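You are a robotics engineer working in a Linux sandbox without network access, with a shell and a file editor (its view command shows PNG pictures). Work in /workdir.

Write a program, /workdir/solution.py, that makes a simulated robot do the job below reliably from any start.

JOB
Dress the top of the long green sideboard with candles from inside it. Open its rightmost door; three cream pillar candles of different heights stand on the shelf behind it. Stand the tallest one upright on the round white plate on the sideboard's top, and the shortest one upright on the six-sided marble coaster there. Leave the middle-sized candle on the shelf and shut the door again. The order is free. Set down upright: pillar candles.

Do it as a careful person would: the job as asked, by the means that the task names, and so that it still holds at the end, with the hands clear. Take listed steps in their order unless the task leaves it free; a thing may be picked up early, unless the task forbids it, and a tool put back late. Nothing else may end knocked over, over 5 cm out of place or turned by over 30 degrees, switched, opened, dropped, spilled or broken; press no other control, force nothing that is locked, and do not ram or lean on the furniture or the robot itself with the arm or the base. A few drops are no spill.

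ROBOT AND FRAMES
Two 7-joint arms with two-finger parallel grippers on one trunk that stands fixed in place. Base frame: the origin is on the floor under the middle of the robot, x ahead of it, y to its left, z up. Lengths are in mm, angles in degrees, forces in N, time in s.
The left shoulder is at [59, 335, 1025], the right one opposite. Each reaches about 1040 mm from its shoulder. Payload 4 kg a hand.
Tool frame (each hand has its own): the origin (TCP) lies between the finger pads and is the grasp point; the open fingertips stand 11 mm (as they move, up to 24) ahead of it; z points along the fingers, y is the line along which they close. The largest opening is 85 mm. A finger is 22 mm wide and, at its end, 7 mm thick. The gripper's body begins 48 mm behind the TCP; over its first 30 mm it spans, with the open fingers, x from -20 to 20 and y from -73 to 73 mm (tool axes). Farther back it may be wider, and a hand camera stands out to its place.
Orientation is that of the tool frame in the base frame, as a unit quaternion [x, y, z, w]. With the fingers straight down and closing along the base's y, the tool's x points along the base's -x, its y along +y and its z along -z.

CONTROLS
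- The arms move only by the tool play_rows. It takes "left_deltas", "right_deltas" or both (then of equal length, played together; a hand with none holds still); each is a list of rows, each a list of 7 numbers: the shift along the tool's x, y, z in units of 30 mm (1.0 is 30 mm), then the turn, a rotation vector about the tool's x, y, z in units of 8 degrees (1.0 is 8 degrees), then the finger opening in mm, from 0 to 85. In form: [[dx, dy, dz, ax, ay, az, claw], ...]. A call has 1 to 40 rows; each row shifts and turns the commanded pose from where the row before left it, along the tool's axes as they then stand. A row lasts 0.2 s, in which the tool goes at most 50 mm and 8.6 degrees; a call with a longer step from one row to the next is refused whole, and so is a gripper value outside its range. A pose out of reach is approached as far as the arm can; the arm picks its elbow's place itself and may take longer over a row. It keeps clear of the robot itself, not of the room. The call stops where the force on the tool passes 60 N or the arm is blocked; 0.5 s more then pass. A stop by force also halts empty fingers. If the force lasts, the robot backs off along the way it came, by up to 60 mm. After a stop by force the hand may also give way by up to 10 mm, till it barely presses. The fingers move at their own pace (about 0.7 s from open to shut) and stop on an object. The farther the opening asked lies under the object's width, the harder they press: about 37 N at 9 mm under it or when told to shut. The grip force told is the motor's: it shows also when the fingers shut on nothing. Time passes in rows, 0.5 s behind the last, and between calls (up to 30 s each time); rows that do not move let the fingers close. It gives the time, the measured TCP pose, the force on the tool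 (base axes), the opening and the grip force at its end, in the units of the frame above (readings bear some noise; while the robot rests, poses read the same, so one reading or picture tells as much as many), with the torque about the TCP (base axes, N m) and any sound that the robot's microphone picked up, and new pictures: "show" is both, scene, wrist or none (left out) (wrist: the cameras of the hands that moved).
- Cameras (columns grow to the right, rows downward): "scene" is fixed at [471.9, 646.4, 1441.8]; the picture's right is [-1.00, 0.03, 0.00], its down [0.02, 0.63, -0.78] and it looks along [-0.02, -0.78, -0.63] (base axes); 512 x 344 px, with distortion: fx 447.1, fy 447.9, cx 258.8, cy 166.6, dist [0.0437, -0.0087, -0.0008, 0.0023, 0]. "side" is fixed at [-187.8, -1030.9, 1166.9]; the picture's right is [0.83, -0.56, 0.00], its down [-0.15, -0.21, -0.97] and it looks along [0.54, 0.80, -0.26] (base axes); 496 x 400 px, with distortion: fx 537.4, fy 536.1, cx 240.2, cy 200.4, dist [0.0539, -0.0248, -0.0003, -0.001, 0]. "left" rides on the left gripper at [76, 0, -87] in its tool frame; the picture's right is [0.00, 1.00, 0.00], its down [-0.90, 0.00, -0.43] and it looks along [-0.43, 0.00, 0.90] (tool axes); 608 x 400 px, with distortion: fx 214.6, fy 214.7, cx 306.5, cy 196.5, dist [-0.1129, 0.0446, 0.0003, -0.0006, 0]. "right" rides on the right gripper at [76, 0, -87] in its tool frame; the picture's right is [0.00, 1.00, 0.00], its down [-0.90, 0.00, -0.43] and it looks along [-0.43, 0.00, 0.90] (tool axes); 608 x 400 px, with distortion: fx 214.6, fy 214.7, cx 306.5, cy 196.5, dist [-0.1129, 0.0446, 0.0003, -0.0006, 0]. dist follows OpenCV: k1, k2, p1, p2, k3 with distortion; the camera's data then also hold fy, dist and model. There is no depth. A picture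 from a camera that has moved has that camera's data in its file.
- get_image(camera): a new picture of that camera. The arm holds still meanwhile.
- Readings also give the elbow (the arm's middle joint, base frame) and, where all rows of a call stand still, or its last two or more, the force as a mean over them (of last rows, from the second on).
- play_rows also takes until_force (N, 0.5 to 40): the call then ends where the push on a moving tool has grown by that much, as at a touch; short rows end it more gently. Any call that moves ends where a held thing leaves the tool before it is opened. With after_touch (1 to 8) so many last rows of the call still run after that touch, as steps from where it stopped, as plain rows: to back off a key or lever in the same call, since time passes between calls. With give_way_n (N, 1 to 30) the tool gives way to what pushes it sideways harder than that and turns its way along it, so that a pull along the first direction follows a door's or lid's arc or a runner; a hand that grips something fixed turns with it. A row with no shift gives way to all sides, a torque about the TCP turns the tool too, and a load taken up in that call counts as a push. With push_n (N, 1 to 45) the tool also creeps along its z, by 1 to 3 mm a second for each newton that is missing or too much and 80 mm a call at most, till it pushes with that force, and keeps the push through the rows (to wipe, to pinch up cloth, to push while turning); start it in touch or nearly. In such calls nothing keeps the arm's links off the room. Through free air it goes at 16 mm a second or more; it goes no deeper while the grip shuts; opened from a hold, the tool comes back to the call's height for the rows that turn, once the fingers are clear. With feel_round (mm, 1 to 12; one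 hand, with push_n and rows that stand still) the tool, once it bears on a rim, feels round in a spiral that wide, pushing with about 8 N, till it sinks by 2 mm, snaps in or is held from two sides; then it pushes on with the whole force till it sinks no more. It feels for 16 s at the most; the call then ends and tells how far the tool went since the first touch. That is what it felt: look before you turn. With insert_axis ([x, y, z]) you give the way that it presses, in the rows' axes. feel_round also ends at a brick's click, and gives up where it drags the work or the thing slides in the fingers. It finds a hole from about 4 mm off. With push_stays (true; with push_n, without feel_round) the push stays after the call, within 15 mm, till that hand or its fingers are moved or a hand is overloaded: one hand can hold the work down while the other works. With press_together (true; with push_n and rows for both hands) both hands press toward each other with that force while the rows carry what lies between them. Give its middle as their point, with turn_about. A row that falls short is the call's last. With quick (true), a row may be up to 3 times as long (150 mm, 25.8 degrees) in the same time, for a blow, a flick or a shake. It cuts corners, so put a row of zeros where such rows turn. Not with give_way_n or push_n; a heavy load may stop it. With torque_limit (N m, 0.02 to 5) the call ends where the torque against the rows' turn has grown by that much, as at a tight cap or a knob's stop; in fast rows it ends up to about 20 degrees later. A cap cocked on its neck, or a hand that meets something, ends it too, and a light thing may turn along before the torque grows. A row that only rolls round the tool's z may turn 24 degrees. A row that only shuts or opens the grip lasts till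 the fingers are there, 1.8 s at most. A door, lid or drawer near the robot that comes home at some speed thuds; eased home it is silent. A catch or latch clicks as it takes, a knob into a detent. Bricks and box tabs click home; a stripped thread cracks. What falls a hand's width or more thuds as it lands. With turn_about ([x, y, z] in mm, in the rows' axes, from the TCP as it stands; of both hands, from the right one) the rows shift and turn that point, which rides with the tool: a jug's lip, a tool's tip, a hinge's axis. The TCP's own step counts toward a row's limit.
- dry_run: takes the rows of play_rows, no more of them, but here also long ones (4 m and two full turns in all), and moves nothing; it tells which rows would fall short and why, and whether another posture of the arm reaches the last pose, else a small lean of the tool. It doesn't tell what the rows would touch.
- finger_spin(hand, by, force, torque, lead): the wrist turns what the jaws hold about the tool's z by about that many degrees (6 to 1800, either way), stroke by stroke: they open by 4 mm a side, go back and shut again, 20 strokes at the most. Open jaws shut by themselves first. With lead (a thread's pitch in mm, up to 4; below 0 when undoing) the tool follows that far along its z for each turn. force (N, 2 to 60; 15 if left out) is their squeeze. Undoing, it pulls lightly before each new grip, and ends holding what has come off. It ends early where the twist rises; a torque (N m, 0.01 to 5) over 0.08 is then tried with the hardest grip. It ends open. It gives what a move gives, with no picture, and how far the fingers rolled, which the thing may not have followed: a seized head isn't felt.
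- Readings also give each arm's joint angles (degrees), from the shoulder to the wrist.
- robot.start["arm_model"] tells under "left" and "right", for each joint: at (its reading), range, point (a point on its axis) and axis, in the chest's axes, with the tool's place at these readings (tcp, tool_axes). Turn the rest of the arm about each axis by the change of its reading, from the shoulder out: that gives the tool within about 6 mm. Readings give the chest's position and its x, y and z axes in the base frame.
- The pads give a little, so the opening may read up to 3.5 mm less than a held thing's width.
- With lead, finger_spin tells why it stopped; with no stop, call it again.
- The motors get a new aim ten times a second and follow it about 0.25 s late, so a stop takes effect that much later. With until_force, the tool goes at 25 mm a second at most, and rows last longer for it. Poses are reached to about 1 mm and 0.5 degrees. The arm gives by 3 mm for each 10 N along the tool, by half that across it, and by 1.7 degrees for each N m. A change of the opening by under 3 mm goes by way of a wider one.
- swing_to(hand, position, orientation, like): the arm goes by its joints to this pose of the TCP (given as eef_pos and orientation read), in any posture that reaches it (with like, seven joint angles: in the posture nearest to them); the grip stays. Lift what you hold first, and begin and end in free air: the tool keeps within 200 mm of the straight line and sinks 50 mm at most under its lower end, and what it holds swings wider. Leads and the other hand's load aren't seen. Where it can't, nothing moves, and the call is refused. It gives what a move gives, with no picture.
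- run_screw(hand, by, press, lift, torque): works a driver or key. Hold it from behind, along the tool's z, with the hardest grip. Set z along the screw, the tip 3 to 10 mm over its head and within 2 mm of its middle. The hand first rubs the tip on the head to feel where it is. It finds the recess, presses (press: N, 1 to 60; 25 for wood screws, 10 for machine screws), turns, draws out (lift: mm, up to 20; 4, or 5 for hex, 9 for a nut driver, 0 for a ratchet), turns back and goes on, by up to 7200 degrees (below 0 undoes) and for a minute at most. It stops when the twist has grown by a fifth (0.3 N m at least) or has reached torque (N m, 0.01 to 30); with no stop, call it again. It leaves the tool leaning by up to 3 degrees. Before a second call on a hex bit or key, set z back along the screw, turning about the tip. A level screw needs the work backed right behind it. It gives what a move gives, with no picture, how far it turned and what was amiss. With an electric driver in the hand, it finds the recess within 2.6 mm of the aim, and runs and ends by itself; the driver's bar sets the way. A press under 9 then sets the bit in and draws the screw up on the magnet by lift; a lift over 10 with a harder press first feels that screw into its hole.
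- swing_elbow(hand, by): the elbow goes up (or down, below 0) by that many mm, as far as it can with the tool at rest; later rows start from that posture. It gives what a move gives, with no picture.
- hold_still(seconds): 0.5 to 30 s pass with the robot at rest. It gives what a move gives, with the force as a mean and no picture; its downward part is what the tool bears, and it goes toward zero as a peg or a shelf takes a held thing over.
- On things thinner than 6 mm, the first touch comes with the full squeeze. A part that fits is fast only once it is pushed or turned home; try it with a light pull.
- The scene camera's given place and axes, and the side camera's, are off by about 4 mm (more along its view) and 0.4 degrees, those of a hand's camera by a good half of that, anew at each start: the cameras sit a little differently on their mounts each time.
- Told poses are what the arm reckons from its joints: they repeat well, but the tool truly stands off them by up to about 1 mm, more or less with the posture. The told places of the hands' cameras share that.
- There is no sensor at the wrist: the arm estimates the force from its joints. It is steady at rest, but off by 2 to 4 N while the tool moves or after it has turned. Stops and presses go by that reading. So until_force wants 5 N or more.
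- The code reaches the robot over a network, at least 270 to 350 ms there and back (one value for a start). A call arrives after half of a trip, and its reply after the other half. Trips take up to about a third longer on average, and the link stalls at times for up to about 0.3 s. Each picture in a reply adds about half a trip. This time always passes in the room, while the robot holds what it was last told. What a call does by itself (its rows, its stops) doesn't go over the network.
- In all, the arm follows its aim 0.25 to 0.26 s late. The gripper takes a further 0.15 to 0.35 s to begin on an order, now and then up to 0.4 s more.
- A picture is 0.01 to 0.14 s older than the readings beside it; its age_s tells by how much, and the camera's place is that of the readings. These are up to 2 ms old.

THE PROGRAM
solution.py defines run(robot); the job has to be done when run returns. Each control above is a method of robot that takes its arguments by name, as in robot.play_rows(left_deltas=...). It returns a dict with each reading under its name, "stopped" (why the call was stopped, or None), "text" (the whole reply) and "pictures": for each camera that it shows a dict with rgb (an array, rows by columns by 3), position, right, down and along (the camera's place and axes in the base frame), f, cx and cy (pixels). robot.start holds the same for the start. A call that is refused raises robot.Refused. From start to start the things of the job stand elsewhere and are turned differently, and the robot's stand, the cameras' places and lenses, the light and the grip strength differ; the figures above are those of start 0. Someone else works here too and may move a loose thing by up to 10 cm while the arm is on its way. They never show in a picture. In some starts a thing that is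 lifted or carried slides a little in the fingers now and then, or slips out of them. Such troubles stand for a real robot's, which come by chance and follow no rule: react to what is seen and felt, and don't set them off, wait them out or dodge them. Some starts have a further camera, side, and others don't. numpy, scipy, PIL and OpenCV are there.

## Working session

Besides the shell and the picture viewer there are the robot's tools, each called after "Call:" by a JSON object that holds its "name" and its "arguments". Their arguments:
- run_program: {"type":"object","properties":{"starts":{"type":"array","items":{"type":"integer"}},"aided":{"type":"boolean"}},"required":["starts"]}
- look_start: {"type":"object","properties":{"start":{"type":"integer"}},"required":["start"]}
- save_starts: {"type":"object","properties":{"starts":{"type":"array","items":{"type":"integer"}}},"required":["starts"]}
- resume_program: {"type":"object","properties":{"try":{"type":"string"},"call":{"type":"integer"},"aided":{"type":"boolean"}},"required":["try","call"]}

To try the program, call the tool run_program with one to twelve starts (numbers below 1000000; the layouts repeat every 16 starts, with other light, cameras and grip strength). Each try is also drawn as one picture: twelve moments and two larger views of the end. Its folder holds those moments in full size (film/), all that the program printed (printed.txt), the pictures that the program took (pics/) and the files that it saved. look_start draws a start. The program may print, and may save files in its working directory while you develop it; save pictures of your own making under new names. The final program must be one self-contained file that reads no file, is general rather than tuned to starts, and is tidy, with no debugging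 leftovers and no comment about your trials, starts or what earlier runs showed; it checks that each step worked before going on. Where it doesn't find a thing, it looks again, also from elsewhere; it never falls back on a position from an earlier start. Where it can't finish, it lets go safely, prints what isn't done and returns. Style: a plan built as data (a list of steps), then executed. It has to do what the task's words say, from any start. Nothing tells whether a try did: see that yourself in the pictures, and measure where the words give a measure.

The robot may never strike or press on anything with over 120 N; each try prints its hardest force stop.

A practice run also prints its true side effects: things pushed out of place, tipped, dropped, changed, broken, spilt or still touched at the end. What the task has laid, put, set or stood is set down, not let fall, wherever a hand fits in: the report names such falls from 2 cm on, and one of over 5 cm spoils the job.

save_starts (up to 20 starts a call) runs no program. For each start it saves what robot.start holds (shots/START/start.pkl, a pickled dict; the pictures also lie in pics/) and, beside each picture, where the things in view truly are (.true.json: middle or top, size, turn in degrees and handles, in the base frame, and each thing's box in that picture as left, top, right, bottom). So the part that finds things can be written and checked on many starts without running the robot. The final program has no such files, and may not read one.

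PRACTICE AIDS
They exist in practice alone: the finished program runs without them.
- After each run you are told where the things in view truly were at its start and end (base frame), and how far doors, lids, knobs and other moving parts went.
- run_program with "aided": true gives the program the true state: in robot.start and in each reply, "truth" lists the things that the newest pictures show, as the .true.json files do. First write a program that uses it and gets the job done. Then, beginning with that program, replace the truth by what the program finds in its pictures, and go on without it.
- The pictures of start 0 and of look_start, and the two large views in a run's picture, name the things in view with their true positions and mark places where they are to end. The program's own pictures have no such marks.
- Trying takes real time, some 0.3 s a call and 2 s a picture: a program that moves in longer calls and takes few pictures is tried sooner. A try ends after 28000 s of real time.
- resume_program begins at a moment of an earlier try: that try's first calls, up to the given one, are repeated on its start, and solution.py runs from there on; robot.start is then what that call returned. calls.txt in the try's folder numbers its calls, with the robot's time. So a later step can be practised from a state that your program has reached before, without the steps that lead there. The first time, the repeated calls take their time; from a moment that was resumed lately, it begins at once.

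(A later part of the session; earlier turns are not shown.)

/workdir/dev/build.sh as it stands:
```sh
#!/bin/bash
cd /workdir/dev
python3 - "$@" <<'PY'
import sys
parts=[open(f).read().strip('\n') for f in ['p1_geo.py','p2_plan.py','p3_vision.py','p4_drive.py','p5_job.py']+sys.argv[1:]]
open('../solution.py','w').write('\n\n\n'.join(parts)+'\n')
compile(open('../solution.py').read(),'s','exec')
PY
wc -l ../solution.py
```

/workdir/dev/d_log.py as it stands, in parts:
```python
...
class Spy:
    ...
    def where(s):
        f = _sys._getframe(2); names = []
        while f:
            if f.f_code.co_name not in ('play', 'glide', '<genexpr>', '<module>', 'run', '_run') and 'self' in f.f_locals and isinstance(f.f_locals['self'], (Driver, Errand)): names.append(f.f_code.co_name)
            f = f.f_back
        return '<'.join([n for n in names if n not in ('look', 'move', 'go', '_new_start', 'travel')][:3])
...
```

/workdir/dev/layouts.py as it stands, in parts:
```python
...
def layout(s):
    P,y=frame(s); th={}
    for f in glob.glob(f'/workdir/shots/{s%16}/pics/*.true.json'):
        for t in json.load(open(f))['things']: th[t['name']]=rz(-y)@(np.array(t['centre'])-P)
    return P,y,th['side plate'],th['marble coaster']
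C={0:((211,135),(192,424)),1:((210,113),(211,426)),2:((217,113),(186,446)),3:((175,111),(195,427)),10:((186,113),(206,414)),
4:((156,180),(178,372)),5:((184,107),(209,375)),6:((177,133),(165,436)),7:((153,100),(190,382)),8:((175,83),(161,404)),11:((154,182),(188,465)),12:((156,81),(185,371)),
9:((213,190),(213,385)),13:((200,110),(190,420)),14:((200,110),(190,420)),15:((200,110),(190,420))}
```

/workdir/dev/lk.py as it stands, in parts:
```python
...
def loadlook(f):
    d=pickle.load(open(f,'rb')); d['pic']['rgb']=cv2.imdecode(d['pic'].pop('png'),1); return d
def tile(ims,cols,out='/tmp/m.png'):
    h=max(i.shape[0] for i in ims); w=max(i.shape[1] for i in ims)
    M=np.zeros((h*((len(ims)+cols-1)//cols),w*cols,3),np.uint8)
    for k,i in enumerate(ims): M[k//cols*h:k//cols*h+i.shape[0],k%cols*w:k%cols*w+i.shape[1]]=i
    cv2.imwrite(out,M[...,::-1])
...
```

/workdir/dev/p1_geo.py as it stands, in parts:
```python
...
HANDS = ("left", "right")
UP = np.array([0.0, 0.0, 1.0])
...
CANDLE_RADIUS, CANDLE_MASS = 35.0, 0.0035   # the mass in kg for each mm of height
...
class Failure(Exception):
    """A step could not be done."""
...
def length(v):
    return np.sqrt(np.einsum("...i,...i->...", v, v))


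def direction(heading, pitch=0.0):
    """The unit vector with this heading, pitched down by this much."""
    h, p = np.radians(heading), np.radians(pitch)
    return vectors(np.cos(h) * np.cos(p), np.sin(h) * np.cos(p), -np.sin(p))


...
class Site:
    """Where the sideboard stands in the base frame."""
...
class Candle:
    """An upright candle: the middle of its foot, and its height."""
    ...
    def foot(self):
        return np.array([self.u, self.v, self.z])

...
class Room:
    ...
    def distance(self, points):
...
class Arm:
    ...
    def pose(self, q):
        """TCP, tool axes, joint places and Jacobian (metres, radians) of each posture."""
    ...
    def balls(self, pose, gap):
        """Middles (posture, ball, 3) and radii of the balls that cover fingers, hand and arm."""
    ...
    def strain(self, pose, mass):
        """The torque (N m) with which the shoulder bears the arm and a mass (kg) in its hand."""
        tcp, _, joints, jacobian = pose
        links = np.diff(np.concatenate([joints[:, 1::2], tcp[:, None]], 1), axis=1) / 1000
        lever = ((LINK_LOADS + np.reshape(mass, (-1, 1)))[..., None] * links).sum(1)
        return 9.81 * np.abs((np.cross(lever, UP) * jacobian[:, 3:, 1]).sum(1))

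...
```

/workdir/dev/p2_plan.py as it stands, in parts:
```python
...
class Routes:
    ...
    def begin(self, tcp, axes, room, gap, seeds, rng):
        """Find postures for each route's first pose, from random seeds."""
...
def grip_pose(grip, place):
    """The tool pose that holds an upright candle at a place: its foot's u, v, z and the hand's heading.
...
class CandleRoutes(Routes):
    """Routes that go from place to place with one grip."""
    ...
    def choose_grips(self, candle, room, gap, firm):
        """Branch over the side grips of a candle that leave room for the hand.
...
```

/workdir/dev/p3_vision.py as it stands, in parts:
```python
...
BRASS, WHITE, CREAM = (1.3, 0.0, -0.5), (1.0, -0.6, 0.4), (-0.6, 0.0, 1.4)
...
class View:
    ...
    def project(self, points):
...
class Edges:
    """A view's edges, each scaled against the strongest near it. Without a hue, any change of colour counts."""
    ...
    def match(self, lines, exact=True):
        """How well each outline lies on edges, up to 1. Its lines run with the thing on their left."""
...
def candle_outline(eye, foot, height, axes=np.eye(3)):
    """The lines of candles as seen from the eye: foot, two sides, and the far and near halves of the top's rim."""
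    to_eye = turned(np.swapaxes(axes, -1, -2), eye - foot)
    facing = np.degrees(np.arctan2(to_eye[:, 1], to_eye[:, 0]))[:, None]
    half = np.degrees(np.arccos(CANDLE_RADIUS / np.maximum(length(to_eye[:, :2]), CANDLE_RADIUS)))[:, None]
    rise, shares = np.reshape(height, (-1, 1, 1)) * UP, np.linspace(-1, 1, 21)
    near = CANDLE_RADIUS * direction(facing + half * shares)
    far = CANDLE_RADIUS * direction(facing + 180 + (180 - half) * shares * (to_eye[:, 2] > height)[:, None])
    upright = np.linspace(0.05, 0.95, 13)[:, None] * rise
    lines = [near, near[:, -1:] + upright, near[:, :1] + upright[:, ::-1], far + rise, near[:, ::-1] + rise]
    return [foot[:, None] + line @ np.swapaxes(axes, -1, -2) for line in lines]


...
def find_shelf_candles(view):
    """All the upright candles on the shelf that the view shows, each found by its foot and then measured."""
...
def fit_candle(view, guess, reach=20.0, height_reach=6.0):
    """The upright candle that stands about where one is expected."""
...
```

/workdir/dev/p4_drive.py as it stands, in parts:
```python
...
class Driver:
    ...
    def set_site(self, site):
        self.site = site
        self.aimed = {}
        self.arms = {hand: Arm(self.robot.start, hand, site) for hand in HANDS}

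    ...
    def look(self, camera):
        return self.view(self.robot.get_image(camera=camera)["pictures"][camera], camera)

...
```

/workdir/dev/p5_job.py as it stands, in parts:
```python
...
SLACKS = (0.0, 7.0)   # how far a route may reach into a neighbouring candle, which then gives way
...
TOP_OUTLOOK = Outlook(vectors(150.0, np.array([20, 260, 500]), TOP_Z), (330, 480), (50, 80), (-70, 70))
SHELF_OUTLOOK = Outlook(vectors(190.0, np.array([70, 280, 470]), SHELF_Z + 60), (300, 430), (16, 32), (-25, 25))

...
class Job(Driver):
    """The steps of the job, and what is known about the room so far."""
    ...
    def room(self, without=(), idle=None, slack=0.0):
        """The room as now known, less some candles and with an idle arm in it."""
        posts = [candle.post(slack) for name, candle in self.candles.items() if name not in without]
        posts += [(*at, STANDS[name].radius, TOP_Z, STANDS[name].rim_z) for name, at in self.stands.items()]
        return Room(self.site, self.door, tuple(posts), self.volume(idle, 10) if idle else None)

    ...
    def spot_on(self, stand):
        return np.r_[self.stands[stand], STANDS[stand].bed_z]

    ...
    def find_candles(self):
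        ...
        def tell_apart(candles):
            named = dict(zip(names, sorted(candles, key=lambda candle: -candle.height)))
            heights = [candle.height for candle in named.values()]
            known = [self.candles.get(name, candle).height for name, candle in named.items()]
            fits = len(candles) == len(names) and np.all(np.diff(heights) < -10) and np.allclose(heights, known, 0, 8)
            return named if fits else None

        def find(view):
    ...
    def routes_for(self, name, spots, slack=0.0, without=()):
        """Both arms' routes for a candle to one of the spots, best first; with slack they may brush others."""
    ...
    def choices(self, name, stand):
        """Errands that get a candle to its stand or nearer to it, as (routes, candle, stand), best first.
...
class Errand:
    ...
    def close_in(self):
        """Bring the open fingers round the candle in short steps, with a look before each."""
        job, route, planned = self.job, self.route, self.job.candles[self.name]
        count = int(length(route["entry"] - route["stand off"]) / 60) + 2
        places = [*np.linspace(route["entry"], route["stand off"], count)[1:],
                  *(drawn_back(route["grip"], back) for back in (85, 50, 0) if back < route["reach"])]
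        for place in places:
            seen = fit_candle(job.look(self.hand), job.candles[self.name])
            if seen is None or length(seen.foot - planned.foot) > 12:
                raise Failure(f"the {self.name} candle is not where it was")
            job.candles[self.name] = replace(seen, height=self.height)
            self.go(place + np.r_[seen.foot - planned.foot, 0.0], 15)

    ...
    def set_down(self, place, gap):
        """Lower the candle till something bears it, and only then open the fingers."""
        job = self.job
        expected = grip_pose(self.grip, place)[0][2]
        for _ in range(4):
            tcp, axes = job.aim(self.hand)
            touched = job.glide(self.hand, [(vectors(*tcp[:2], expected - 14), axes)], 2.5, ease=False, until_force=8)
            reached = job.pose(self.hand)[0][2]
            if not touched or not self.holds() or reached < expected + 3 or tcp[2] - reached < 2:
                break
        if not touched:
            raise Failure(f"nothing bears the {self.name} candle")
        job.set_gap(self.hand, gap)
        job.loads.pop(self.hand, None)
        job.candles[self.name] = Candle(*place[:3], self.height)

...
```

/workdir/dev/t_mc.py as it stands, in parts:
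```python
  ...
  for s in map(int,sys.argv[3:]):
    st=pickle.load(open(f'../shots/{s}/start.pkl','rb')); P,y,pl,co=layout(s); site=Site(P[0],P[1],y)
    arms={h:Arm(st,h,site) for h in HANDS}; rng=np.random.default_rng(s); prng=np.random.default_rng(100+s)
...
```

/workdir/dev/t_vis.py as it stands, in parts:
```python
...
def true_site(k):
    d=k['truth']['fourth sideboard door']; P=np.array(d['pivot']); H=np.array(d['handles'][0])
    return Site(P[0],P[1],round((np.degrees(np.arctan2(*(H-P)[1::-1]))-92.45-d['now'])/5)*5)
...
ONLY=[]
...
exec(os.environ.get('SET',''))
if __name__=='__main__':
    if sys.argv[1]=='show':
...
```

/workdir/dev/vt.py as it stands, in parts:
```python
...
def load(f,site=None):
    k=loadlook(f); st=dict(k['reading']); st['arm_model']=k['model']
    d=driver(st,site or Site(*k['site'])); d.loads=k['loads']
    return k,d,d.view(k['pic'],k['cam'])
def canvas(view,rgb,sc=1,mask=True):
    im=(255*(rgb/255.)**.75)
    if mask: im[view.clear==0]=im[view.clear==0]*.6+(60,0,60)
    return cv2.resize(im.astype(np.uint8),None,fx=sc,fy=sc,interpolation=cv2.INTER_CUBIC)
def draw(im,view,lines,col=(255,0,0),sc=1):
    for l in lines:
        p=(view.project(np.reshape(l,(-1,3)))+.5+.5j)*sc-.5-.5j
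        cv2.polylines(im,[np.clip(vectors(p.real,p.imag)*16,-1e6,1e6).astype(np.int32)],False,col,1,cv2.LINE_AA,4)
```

```bash
cd /workdir/dev; python3 ev.py 012 | cut -c1-900; echo; sed -e 's/ q \[.*\]//' ../runs/012_start11/log.txt | cut -c1-210 | tail -22
```

```text
012_6 5:MOVED side [89 194 770]->[88 196 770] tilt0 | R(l m22 h-25 p14 r0 u60 g85) | 58:MOVED tall [86 199 895]->[87 201 836] tilt0 | R(l m13 h15 p26 r0 u42 g85) | 88:MOVED short [274 429 861]->[271 421 805] tilt0 | END cpu 31
012_7 R(l m22 h-40 p14 r0 u60 g85) | 56:MOVED tall [119 92 896]->[115 91 836] tilt0 | R(l m22 h-5 p30 r0 u42 g85) | 87:MOVED short [219 440 864]->[216 439 805] tilt0 | END cpu 34
012_9 4:MOVED side [149 76 770]->[147 72 770] tilt0 | 4:MOVED marble [101 327 764]->[100 323 764] tilt0 | ROUTE none of 0 | R(r m13 h-10 p10 r180 u20 g85) | 51:MOVED tall [211 188 545]->[140 130 545] tilt0 | R(r m22 h-25 p14 r0 u60 g85) | 75:slide tall -0 1 -7 t2 z822 | 80:MOVED tall [147 76 894]->[146 76 836] tilt0 | ROUTE none of 0 | ROUTE none of 0 | R(r m5 h5 p30 r0 u42 g79) | FAILURE the shortest candle is not where it was | ROUTE none of 0 | ROUTE none of 0 | R(r m4 h10 p22 r0 u30 g79) | 109:MOVED medium [185 277 525]->[199 273 525] tilt0 | 113:slide short -2 0 -8 t4 z823 | 116:slide short -2 0 -8 t3 z824 | 121:MOVED short [98 326 864]->[93 327 805] tilt0 | END cpu 40
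012_10 R(r m22 h-20 p22 r0 u75 g85) | 47:slide tall 4 -2 -6 t2 z817 | 55:MOVED tall [98 102 895]->[97 106 836] tilt0 | R(l m22 h5 p30 r0 u42 g85) | 88:MOVED short [226 414 862]->[222 418 805] tilt0 | END cpu 31
012_11 4:MOVED side [194 80 770]->[191 77 770] tilt0 | 4:MOVED marble [84 290 764]->[80 287 764] tilt0 | R(l m20 h-15 p10 r0 u75 g85) | FAILURE nothing bears the tallest candle | FAILURE nothing bears the tallest candle | FAILURE nothing bears the tallest candle | END cpu 17
012_12 R(l m22 h-30 p14 r0 u60 g85) | 56:MOVED tall [135 90 891]->[140 91 836] tilt0 | R(l m17 h-10 p26 r0 u42 g85) | 87:MOVED short [53 349 861]->[58 348 805] tilt0 | END cpu 33

ROUTE left margin=20 cost=6 mass=1 gap=85 heading=-15 pitch=10 roll=0 under=75 ahead=0 rise=88 lift=14 tier=0 seed=4 reach=125 aside=0 veer=0 back=40 bearing=0 shift=0 swerve=-25 facing=-4 spot=0 last=-45 lead_
35 look 6 left close_in<run_errand<fetch
36 t=103.6 close_in<run_errand<fetch l [-14.6 215.8 569.6] e=1.1 F [-1 -4 -3] gap 85.1  
37 look 7 left close_in<run_errand<fetch
38 t=107.0 close_in<run_errand<fetch l [31.9 215.1 562.6] e=0.5 F [1 -4 -3] gap 85.1  
39 look 8 left close_in<run_errand<fetch
40 t=110.2 close_in<run_errand<fetch l [70.2 205.0 562.6] e=1.0 F [1 -5 -3] gap 85.1  
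41 look 9 left close_in<run_errand<fetch tall -tcp[84 -24 -18] tilt0 z475
42 t=113.3 close_in<run_errand<fetch l [104.0 196.4 561.8] e=1.6 F [0 -5 -3] gap 85.1  
43 look 10 left close_in<run_errand<fetch tall -tcp[50 -15 -17] tilt0 z475
44 t=116.8 close_in<run_errand<fetch l [151.9 183.6 562.1] e=1.7 F [0 -6 -3] gap 85.1  
45 t=118.2 set_gap<lift<run_errand l [151.4 183.2 562.7] e=1.1 F [-1 -6 -3] gap 69.2  
46 t=120.2 lift<run_errand<fetch l [151.7 183.7 576.4] e=1.7 F [0 -5 -9] gap 69.2  
47 look 11 left check_grip<lift<run_errand tall -tcp[3 -2 -17] tilt0 z489
48 t=123.5 set_down<lift<run_errand l [152.0 183.2 570.7] e=1.4 F [0 0 -2] gap 69.2  
FAILURE nothing bears the tallest candle
49 t=124.9 turn_back<run_errand<fetch l [152.2 183.3 576.3] e=1.6 F [1 1 -3] gap 69.2  
50 t=126.3 set_down<turn_back<run_errand l [151.9 183.6 570.4] e=1.8 F [-1 -1 -5] gap 69.2  
FAILURE nothing bears the tallest candle
51 t=127.4 set_down<let_go<turn_back l [151.8 183.5 570.5] e=1.6 F [1 0 -5] gap 69.2  
FAILURE nothing bears the tallest candle
END cpu 17
```

```bash
cd /workdir/dev; export OMP_NUM_THREADS=1 OPENBLAS_NUM_THREADS=1; rm -f /tmp/m.png; python3 t_vis.py show 012_start11/look10 012_start11/look11 012_start9/look26 012_start9/look27 012_start9/look28 012_start9/look25; grep -n 'look 2[0-9]' ../runs/012_start9/log.txt | cut -c1-140; python3 t_vis.py '012*'
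```

```text
ok
78:74 look 20 left search<see_stand<hover tall -tcp[-0 1 -7] tilt2 z822
79:75 look 21 right check_grip<hover<run_errand tall -tcp[-0 1 -7] tilt2 z822
84:80 look 22 right search<is_placed<fetch MOVED tall pillar candle [147 76 894]->[146 76 836] tilt0
85:81 look 23 right search<see_stand<is_placed
94:87 look 24 right close_in<run_errand<fetch
99:91 look 25 right search<find_candles<run_errand
106:95 look 26 right close_in<run_errand<fetch
108:97 look 27 right close_in<run_errand<fetch
110:99 look 28 right close_in<run_errand<fetch
112:101 look 29 right close_in<run_errand<fetch
== close_in: 41/41 score 0.46/0.68/0.75 mean [1.5 0.5 1. ] sd [3.2 1.8 4.9] t 0.4
    012_start11/look06 0.49 [-0.   1.8 14.7] tallest
    012_start11/look07 0.49 [-1.1  1.1 14.7] tallest
    012_start11/look08 0.46 [-1.9  1.1 14.7] tallest
    ... 10
== close_in-near: 27/27 score 0.41/0.64/0.70 mean [ 0.5  0.  -0. ] sd [2.  1.6 3.6] t 0.4
    012_start11/look10 0.41 [-2.7  1.1 15. ] tallest
    012_start9/look11 0.54 [-2.1  0.6 -7.2] tallest
    012_start9/look10 0.55 [-2.   0.4 -6.3] tallest
== coaster: 6/6 score 0.71/0.77/0.85 mean [ 0.3 -0.7] sd [1.5 1.9] t 0.8
== coaster-hover: 5/5 score 0.85/0.93/0.98 mean [-0.5 -1.6] sd [2.5 3.4] t 0.6
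== coaster-placed: 5/5 score 0.71/0.86/0.89 mean [-0.7  0.7] sd [1.5 1.2] t 0.6
== door: 22/22 score 0.59/0.77/0.86 mean [0.] sd [0.2] t 0.1
== grip-in: 11/11 score 0.37/0.46/0.66 mean [-0.1  0.4  0.4] sd [1.9 3.5 1.1] t 1.2
    012_start11/look11 0.38 [ -4.  -11.3   0.2] tallest tilt 0
== grip-out: 20/20 score 0.51/0.61/0.78 mean [ 0.2 -0.1 -0.4] sd [2.  1.2 1.3] t 0.7
== is_placed: 10/10 score 0.61/0.62/0.66 mean [0.5 0.6 0.2] sd [1.6 1.4 1.2] t 0.3
== plate: 6/6 score 0.73/0.81/0.86 mean [-0.4 -2.9] sd [1.1 3.1] t 0.3
== plate-hover: 5/5 score 0.98/1.01/1.02 mean [1.5 1. ] sd [2.8 3.5] t 0.4
    012_start6/look14 0.98 [2.5 6.5] 
== plate-placed: 5/5 score 0.66/0.81/0.89 mean [0.9 0.6] sd [1.5 2.2] t 0.4
== reject: 8/8 score 0.20/0.23/0.28 mean [0.] sd [0.] t 1.8
== shelf: 23/23 score 0.51/0.79/0.85 mean [-0.1 -1.4 -0.8] sd [3.8 2.6 4.9] t 1.8
    012_start11/look05 0.81 [ 0.1 -2.8 22.7] tallest
    012_start9/look12 0.72 [-9.3 -5.6 -2.5] shortest
    012_start9/look12 0.79 [-7.7 -3.9 -3.6] middle
    ... 5
== site: 6/6 score 0.72/0.76/0.79 mean [ 0.4 -0.7 -0.1] sd [1.5 2.2 0.1] t 0.3
```

View /tmp/m.png

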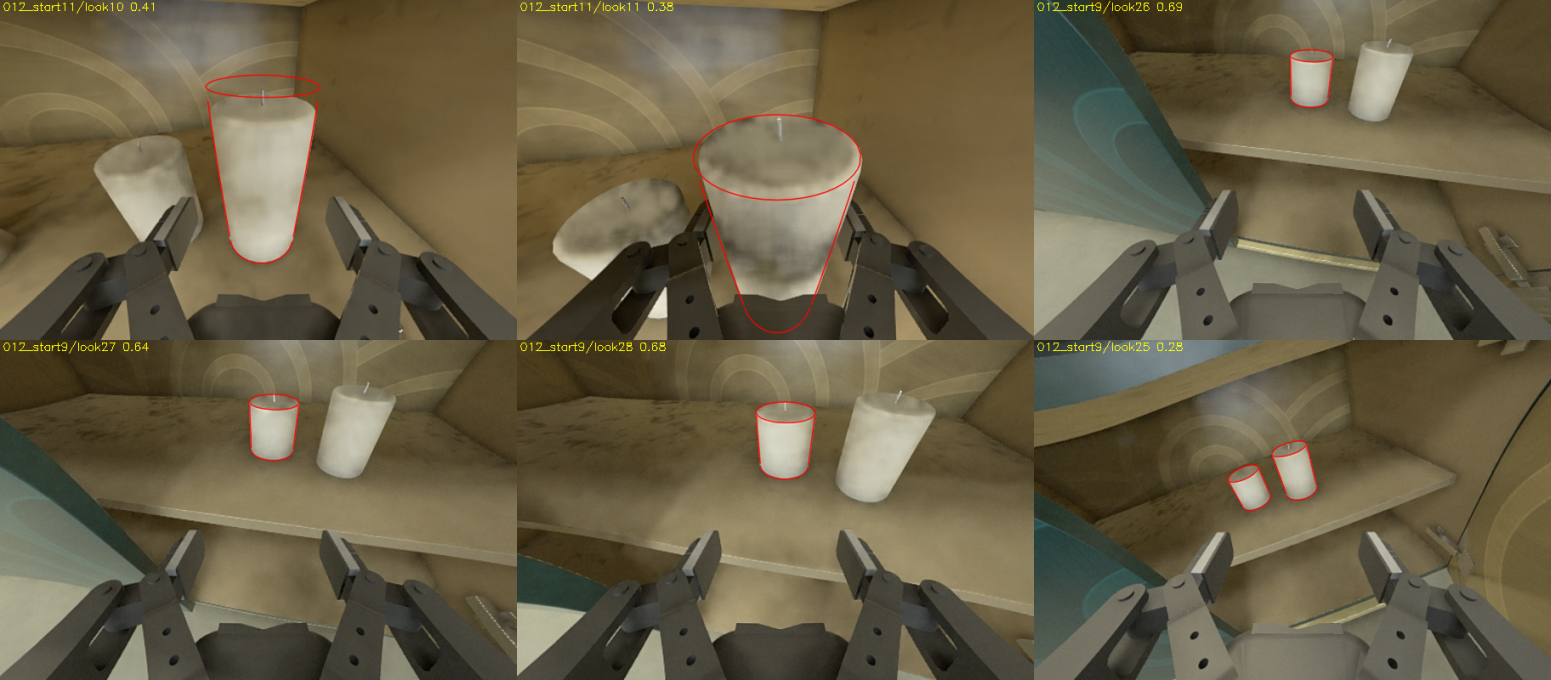

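```bash
cd /workdir/dev; export OMP_NUM_THREADS=1 OPENBLAS_NUM_THREADS=1; rm -f /tmp/m.png; cat > t1.py <<'EOF'
exec(open('/workdir/dev/t_vis.py').read().split("ONLY=[]")[0]); ONLY=[]
ims=[]
for f in sys.argv[1:]:
    k=loadlook(f'/workdir/runs/{f}.pkl'); k,d,v=load(f'/workdir/runs/{f}.pkl',true_site(k))
    cs=find_shelf_candles(v); im=canvas(v,k['pic']['rgb'],2,False); raw=im.copy()
    for c in cs: draw(im,v,candle_outline(v.eye,c.foot[None],c.height),sc=2)
    print(f,v.eye,[(round(c.u),round(c.v),round(c.height)) for c in cs])
    p=v.project(np.mean([c.foot for c in cs],0)+60*UP)*2; x,y=int(max(p.real-350,0)),int(max(p.imag-150,0))
    ims+= [raw[y:y+300,x:x+700],im[y:y+300,x:x+700]]
tile(ims,2)
EOF
python3 t1.py 012_start11/look05 012_start9/look12 012_start9/look05
```

```text
012_start11/look05 [-92.6 184.8 634.4] [(187, 277, 99), (154, 180, 163), (188, 461, 74)]
012_start9/look12 [-135.8  165.9  722.7] [(135, 131, 138), (180, 275, 96), (204, 380, 72)]
012_start9/look05 [-93.9 304.3 644.2] [(210, 385, 74), (208, 191, 138), (184, 279, 98)]
```

View /tmp/m.png

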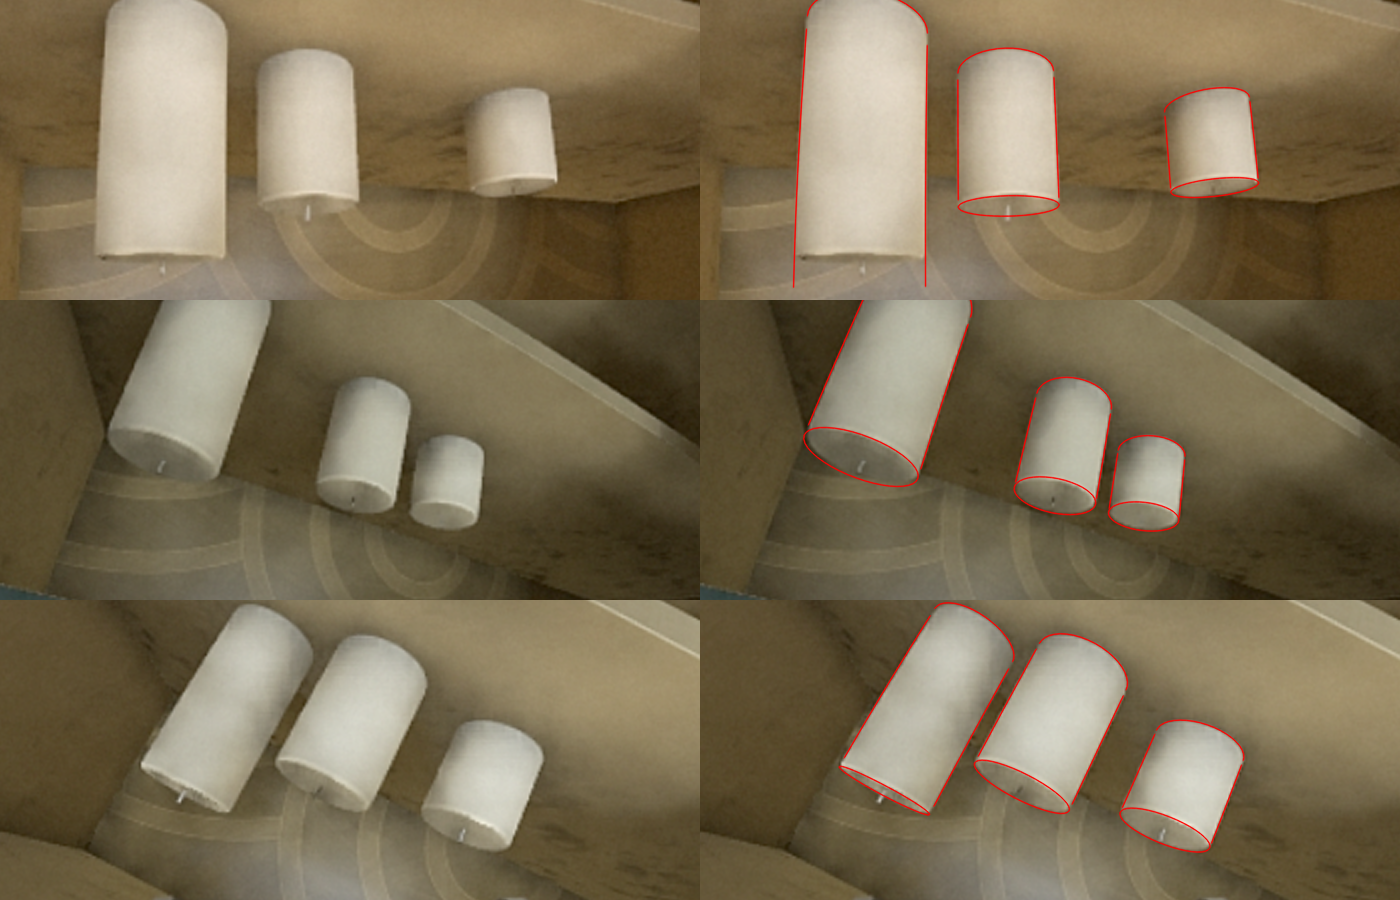

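```bash
cd /workdir/dev; export OMP_NUM_THREADS=1 OPENBLAS_NUM_THREADS=1; cat > t2.py <<'EOF'
exec(open('/workdir/dev/t_vis.py').read().split("ONLY=[]")[0]); ONLY=[]
f=sys.argv[1]
k=loadlook(f'/workdir/runs/{f}.pkl'); k,d,v=load(f'/workdir/runs/{f}.pkl',true_site(k))
H=np.arange(125,170,3.); foot=np.tile([154,180,475.],(len(H),1)); L=candle_outline(v.eye,foot,H)
np.set_printoptions(precision=2)
print(H)
for nm,E in (('cream',Edges(v,CREAM)),('any',Edges(v))):
    print(nm,'all',E.match(L)); print('  far',E.match(L[3:4])); print('  near',E.match(L[4:]));print('  sides',E.match(L[1:3]))
EOF
python3 t2.py 012_start11/look05
```

```text
[125. 128. 131. 134. 137. 140. 143. 146. 149. 152. 155. 158. 161. 164. 167.]
cream all [0.55 0.57 0.59 0.65 0.58 0.62 0.48 0.53 0.51 0.53 0.55 0.59 0.66 0.68 0.65]
  far [ 0.04  0.05  0.27  0.6  -0.01 -0.29 -0.09 -0.06 -0.19 -0.12 -0.2  -0.07  0.    0.    0.  ]
  near [ 0.08  0.09 -0.   -0.    0.16  0.6  -0.34 -0.13 -0.1  -0.13 -0.25 -0.06 -0.04  0.16  0.13]
  sides [0.77 0.77 0.76 0.77 0.78 0.79 0.78 0.79 0.78 0.73 0.72 0.71 0.71 0.7  0.65]
any all [0.51 0.52 0.56 0.64 0.61 0.71 0.6  0.58 0.59 0.59 0.6  0.59 0.67 0.66 0.64]
  far [-0.01  0.01  0.19  0.55  0.21  0.23 -0.04  0.04  0.1   0.02  0.02 -0.    0.    0.    0.  ]
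  near [-0.11 -0.09 -0.03 -0.03  0.09  0.58  0.28  0.03  0.07  0.09  0.03 -0.03  0.06  0.22  0.14]
  sides [0.78 0.78 0.77 0.79 0.8  0.8  0.79 0.8  0.79 0.74 0.71 0.7  0.72 0.67 0.64]
```

```bash
cd /workdir/dev; export OMP_NUM_THREADS=1 OPENBLAS_NUM_THREADS=1; python3 - <<'EOF'
def sub(f, a, b):
    s=open(f).read(); assert s.count(a)==1, (f,a,s.count(a)); open(f,'w').write(s.replace(a,b))
sub('p3_vision.py','''    far = CANDLE_RADIUS * direction(facing + 180 + (180 - half) * shares * (to_eye[:, 2] > height)[:, None])
''','''    skyline = CANDLE_RADIUS * direction(np.where((to_eye[:, 2] > height)[:, None],
                                                 facing + 180 + (180 - half) * shares, facing - half * shares))
''')
sub('p3_vision.py','upright[:, ::-1], far + rise,','upright[:, ::-1], skyline + rise,')
sub('p3_vision.py',"foot, two sides, and the far and near halves of the top's rim.","foot, two sides, skyline and the near half of the top's rim.")
f='p5_job.py'
sub(f,'''            heights = [candle.height for candle in named.values()]
            known = [self.candles.get(name, candle).height for name, candle in named.items()]
            fits = len(candles) == len(names) and np.all(np.diff(heights) < -10) and np.allclose(heights, known, 0, 8)
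            return named if fits else None
''','''            steps = np.diff([candle.height for candle in named.values()])
            return named if len(candles) == len(names) and np.all(steps < -10) else None
''')
sub(f,'''        for place in places:
            seen = fit_candle(job.look(self.hand), job.candles[self.name])
            if seen is None or length(seen.foot - planned.foot) > 12:
                raise Failure(f"the {self.name} candle is not where it was")
            job.candles[self.name] = replace(seen, height=self.height)
''','''        heights = [planned.height]
        for place in places:
            seen = fit_candle(job.look(self.hand), job.candles[self.name])
            if seen is None or length(seen.foot - planned.foot) > 14 or abs(seen.height - planned.height) > 12:
                raise Failure(f"the {self.name} candle is not as it was seen before")
            heights.append(seen.height)
            job.candles[self.name], self.height = seen, np.median(heights)
''')
sub(f,'expected - 14','expected - 30')
sub(f,'(300, 430), (16, 32), (-25, 25))','(300, 400), (20, 32), (-25, 25))')
EOF
python3 t_vis.py '0[01][892]*' find_candles close_in check_grip is_placed
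```

```text
== close_in: 173/173 score 0.46/0.69/0.81 mean [1.5 0.5 0.4] sd [3.2 1.9 3.1] t 0.3
    012_start11/look06 0.49 [-0.   1.8 14.7] tallest
    012_start11/look07 0.49 [-1.1  1.1 14.7] tallest
    012_start11/look08 0.46 [-1.9  1.1 14.7] tallest
    ... 18
== close_in-near: 98/98 score 0.41/0.63/0.73 mean [ 0.9  0.4 -0.7] sd [2.5 1.8 2.7] t 0.4
    012_start11/look10 0.41 [-2.7  1.1 15. ] tallest
    008_start9/look09 0.61 [-5.9 -0.4 -7.3] tallest
    012_start9/look11 0.59 [-2.1  0.6 -7.2] tallest
    ... 8
== grip-in: 41/41 score 0.31/0.45/0.66 mean [ 0.2 -1.1  0.4] sd [2.4 2.7 1.3] t 1.2
    012_start11/look11 0.38 [ -4.  -11.3   0.2] tallest tilt 0
    009_start19/look12 0.31 [ 8.7 -6.7  0.6] tallest tilt 0
== grip-in180: 3/3 score 0.42/0.44/0.48 mean [ -1.1 -25.2   0.2] sd [4.1 7.  0.2] t 0.8
    008_start9/look12 0.48 [ -1.1 -28.7   0.2] tallest tilt 0
    009_start10/look19 0.42 [ -6.3 -25.2   0.1] tallest tilt 0
    009_start10/look27 0.44 [  3.8 -12.4   0.5] tallest tilt 0
== grip-out: 80/80 score 0.50/0.60/0.81 mean [ 0.9 -1.1  0.6] sd [2.2 1.9 1. ] t 0.7
    009_start5/look13 0.52 [ 6.5 -3.7  2. ] tallest tilt 0
== is_placed: 39/39 score 0.55/0.63/0.69 mean [ 0.5  0.7 -0.2] sd [2.2 1.7 1.9] t 0.3
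== moved: 3/3 score 0.07/0.11/0.13 mean [0.] sd [0.] t 0.3
== reject: 30/30 score 0.20/0.24/0.51 mean [0.] sd [0.] t 1.7
== reshelf: 12/16 score 0.56/0.70/0.83 mean [-4.2  0.4 -1.4] sd [5.2 2.6 3. ] t 1.2
    008_start9/look13 0.25 None shortest
    009_start10/look11 0.51 None shortest
    009_start10/look20 0.49 None middle
    ... 9
== shelf: 70/71 score 0.51/0.79/0.85 mean [ 0.3 -0.9 -0.5] sd [2.9 2.7 1.2] t 1.9
    009_start23/look05 0.47 None tallest
    012_start9/look12 0.72 [-9.3 -5.6 -2.5] shortest
    012_start9/look12 0.79 [-7.7 -3.9 -3.6] middle
    ... 8
```

```bash
cd /workdir/dev; export OMP_NUM_THREADS=1 OPENBLAS_NUM_THREADS=1; ./build.sh d_log.py; cat > t_mc2.py <<'EOF'
import sys,time,pickle
exec(''.join(open(f).read()+'\n' for f in ('p1_geo.py','p2_plan.py','p3_vision.py','p4_drive.py','p5_job.py')))
from layouts import layout,C
np.set_printoptions(precision=0,suppress=True,linewidth=200)
DOORS={0:69,45:82,-45:66}
class Fake:
    def __init__(s,st): s.start=st
def mk(s):
    st=pickle.load(open(f'../shots/{s}/start.pkl','rb')); P,y,pl,co=layout(s)
    j=Job(Fake(st)); j.set_site(Site(P[0],P[1],y)); j.door=DOORS[y]; j.stands={'plate':pl[:2],'coaster':co[:2]}
    j.candles={'tallest':Candle(*C[s][0],475,140),'middle':Candle(187,280,475,100),'shortest':Candle(*C[s][1],475,75)}
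    return j
def sim(j,name,stand):
    out=[]
    for _ in range(5):
        for routes,n,st in j.choices(name,stand):
            if routes: break
        else: return out+['NONE']
        r=routes[0]; out.append(('go' if st else 'relay' if n==name else 'SHIFT')+('!' if r['gap']<85 else '')+f"({r['hand'][0]} m{r['margin']:.0f} h{r['heading']:.0f} r{r['roll']:.0f})")
        if n=='middle' and j.middle_home is None: j.middle_home=j.candles[n].foot
        j.candles[n]=Candle(*r['down'][:3],j.candles[n].height)
        if st: return out
    return out+['LOOP']
def back(j):
    if j.middle_home is None: return []
    spots=j.middle_home+np.array([(0,0,0),(-18,0,0),(0,18,0),(0,-18,0)])
    for sl in SLACKS:
        r=j.routes_for('middle',spots,sl)
        if r: return [f"back m{r[0]['margin']:.0f}"]
    return ['NOBACK']
def case(s,w,p):
    j=mk(s); name,stand=('tallest','plate') if w=='t' else ('shortest','coaster')
    if w=='s': j.candles['tallest']=Candle(*j.spot_on('plate'),140)
    j.candles[name]=replace(j.candles[name],u=p[0],v=p[1]); t=time.time(); out=sim(j,name,stand)
    if w=='t' and ('NONE' in out or j.middle_home is not None):
        out+=['|']+sim(j,'shortest','coaster')
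        if j.candles['tallest'].inside: out+=['|']+sim(j,name,stand)
    print(s,w,np.array(p[:2]),*out,*back(j),'%.0fs'%(time.time()-t),flush=True)
if __name__=='__main__':
  if sys.argv[1]=='case':
    for a in sys.argv[2:]:
        s,w,u,v=a.split(','); case(int(s),w,(float(u),float(v)))
    sys.exit()
  n=int(sys.argv[1])
  for s in map(int,sys.argv[2:]):
    prng=np.random.default_rng(100+s)
    for k in range(n):
      for w,i in (('t',0),('s',1)):
        while True:
            p=np.array(C[s][i])+prng.uniform(60,100)*direction(prng.uniform(0,360))[:2]
            if p[0]>120 and p[1]>55 and length(p-(187,280))>80: break
        case(s,w,p)
EOF
(python3 t_mc2.py 6 0 2 4 6 8 10 12 > mcA.txt 2>&1 &) ; timeout 560 python3 t_mc2.py 6 7 9 1 3 5 11 > mcB.txt 2>&1; cat mcA.txt mcB.txt | wc -l; cat mcA.txt mcB.txt | grep -v '\] go([^)]*) [0-9]*s$'
```

```text
1653 ../solution.py
135
0 s [269. 375.] go!(l m8 h-10 r0) 2s
0 t [243. 216.] relay(r m8 h-5 r180) go(r m22 h-35 r0) 6s
0 s [291. 411.] NONE 0s
0 t [285. 177.] go!(r m4 h0 r0) 6s
2 t [268. 196.] relay!(r m3 h5 r180) go(l m22 h-40 r0) 8s
2 t [276. 190.] NONE | go(l m22 h15 r0) | NONE 3s
4 t [238. 213.] relay(l m11 h0 r180) go(r m22 h-10 r0) 8s
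4 s [268. 362.] SHIFT(r m22 h-5 r0) go(l m12 h5 r0) back m22 14s
6 t [273. 158.] relay(l m9 h-20 r180) go(r m22 h-20 r0) 8s
6 t [203. 201.] relay(l m10 h-25 r180) go(r m22 h-10 r0) 5s
6 t [255. 169.] relay(l m10 h-20 r180) go(r m22 h-5 r0) 6s
6 t [245. 156.] relay(l m10 h-20 r180) go(r m22 h-20 r0) 4s
6 t [240. 135.] relay(l m15 h-25 r180) go(r m22 h-15 r0) 5s
8 s [251. 366.] SHIFT(l m22 h-30 r0) go(l m20 h5 r0) back m22 13s
7 s [266. 377.] go!(l m8 h-10 r0) 2s
7 t [241.  87.] go!(l m4 h-45 r0) 6s
7 s [254. 350.] SHIFT(r m22 h-5 r0) go(l m19 h5 r0) back m22 12s
7 s [257. 324.] SHIFT(r m13 h-10 r0) go(l m18 h5 r0) back m22 11s
7 t [227. 160.] relay(l m13 h-15 r180) go(r m22 h-20 r0) 6s
9 s [295. 385.] NONE 0s
9 s [278. 458.] NONE 0s
9 s [276. 437.] NONE 0s
9 s [299. 426.] NONE 0s
1 t [273.  80.] NONE | go(l m22 h10 r0) | NONE 2s
1 t [287. 128.] NONE | go(l m22 h10 r0) | NONE 2s
1 s [264. 343.] SHIFT(l m22 h-15 r0) go(l m15 h0 r0) back m22 17s
3 s [238. 375.] go!(l m6 h-10 r0) 1s
11 t [244. 164.] relay(l m10 h-20 r180) go(l m22 h-40 r0) 5s
11 t [238. 134.] relay(l m11 h-30 r180) go(l m22 h-15 r0) 5s
```

```bash
cd /workdir/dev; export OMP_NUM_THREADS=1 OPENBLAS_NUM_THREADS=1; cat mcA.txt mcB.txt | wc -l; cat mcA.txt mcB.txt | grep -c NONE; cat > t3.py <<'EOF'
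src=open('t_mc2.py').read().split("if __name__")[0]; exec(src)
LEAST=-40
for a in sys.argv[1:]:
    s,w,u,v=a.split(','); j=mk(int(s)); name,stand=('tallest','plate') if w=='t' else ('shortest','coaster')
    c=replace(j.candles[name],u=float(u),v=float(v)); room=j.room([name,'middle'])
    for h in HANDS:
        arm=j.arms[h]; R=CandleRoutes(arm,gap=79).choose_grips(c,room,79,firm=False)
        if not len(R): print(a,h,'no grips'); continue
        R.begin(*grip_pose(R,R['place']),room,79,30,j.rng)
        if not len(R): print(a,h,'no ik'); continue
        for i in np.argsort(-R['margin'])[:2]:
            q=R['q'][i][None]; pose=arm.pose(q); m,r=arm.balls(pose,79); g=(room.distance(m)-r)[0]; k=np.argsort(g[16:])[:2]+16
            print(a,h,'m%.0f'%R['margin'][i],*(f"{n[:3]}={R[n][i]:.0f}" for n in('heading','pitch','roll','under','ahead')),'q',q[0],'lim %.0f'%np.minimum(q-arm.low,arm.high-q).min(),'str %.0f'%arm.strain(pose,.3)[0],*[(int(x),round(g[x]),m[0,x]) for x in k])
print(arm.low,arm.high,len(r))
EOF
python3 t3.py 0,s,291,411 2,t,276,190 9,s,295,385 9,s,278,458 1,t,273,80 1,t,287,128
```

```text
156
9
0,s,291,411 left m-22 hea=-10 pit=26 rol=0 und=20 ahe=6 q [  12.  121. -102.   10.   27.  -12.   74.] lim 5 str 32 (33, -17, array([ 12., 460., 665.])) (42, -13, array([-40., 482., 695.]))
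0,s,291,411 left m-22 hea=-10 pit=26 rol=0 und=20 ahe=6 q [ 11. 119. -76.  10.  14. -13.  62.] lim 7 str 32 (33, -17, array([ 12., 460., 665.])) (42, -14, array([-39., 482., 697.]))
0,s,291,411 right no grips
2,t,276,190 left no grips
2,t,276,190 right m1 hea=5 pit=10 rol=180 und=20 ahe=6 q [  30.  114.   41.   21.  -65.  -30. -168.] lim 7 str 32 (40, 1, array([-175.,  129.,  769.])) (39, 13, array([-222.,  117.,  810.]))
2,t,276,190 right m1 hea=5 pit=10 rol=180 und=20 ahe=6 q [-152. -115. -138.   19.  -64.  -28. -170.] lim 5 str 32 (40, 1, array([-177.,  131.,  767.])) (39, 10, array([-225.,  121.,  806.]))
9,s,295,385 left no grips
9,s,295,385 right m7 hea=30 pit=18 rol=0 und=30 ahe=6 q [  8. 118.  47.  20. -69. -22.   8.] lim 8 str 31 (39, 7, array([-120.,  126.,  781.])) (41, 7, array([-43., 180., 698.]))
9,s,295,385 right m5 hea=30 pit=18 rol=0 und=30 ahe=6 q [  8. 118.  50.  20. -71. -22.   8.] lim 8 str 31 (39, 5, array([-122.,  126.,  779.])) (41, 8, array([-44., 180., 697.]))
9,s,278,458 left no grips
9,s,278,458 right no grips
1,t,273,80 left no grips
1,t,273,80 right m-14 hea=-10 pit=18 rol=0 und=42 ahe=6 q [  30.  114.   45.   16. -114.  -29.   50.] lim 12 str 32 (41, -14, array([-121.,  101.,  741.])) (40, -12, array([-170.,   86.,  777.]))
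1,t,273,80 right m-14 hea=-10 pit=18 rol=0 und=42 ahe=6 q [  29.  114.   39.   16. -107.  -30.   49.] lim 12 str 32 (41, -14, array([-120.,  100.,  742.])) (40, -11, array([-168.,   84.,  779.]))
1,t,287,128 left no grips
1,t,287,128 right m-18 hea=0 pit=14 rol=0 und=20 ahe=6 q [  30.  115.   57.   15.   75.   23. -145.] lim 11 str 32 (40, -16, array([-170.,   84.,  774.])) (41, -16, array([-120.,   99.,  739.]))
1,t,287,128 right m-18 hea=0 pit=14 rol=0 und=20 ahe=6 q [  31.  115.   61.   15. -111.  -22.   36.] lim 11 str 32 (40, -18, array([-172.,   85.,  772.])) (41, -16, array([-121.,   99.,  738.]))
[-175. -126. -175.    2. -175. -117. -175.] [175. 126. 175. 145. 175. 117. 175.] 43
```

```bash
cd /workdir/runs; grep -h -o 'MOVED [a-z]* pillar candle \[[^]]*\]->\[[^]]*\] tilt[0-9]*' */log.txt | python3 -c "
import sys,re,numpy as np
for l in sys.stdin:
    a,b=[np.array(x.split(),float) for x in re.findall(r'\[(.*?)\]',l)]
    if a[2]<600 and abs(a[2]-b[2])<3 and np.linalg.norm(a-b)>30: print(l.strip(), round(np.linalg.norm(a-b)))
"; grep -l -i 'moved' */printed.txt */calls.txt 2>/dev/null | head
```

```text
MOVED tall pillar candle [210 113 545]->[266 154 545] tilt0 69
MOVED medium pillar candle [187 280 525]->[232 299 525] tilt0 49
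MOVED tall pillar candle [184 107 545]->[233 192 545] tilt0 98
MOVED medium pillar candle [187 279 525]->[226 317 525] tilt0 54
MOVED tall pillar candle [177 133 545]->[193 63 545] tilt0 72
MOVED short pillar candle [178 433 512]->[163 523 512] tilt0 91
MOVED tall pillar candle [186 113 545]->[247 187 545] tilt0 96
MOVED short pillar candle [190 382 512]->[251 350 512] tilt0 69
MOVED tall pillar candle [211 188 545]->[140 130 545] tilt0 92
```

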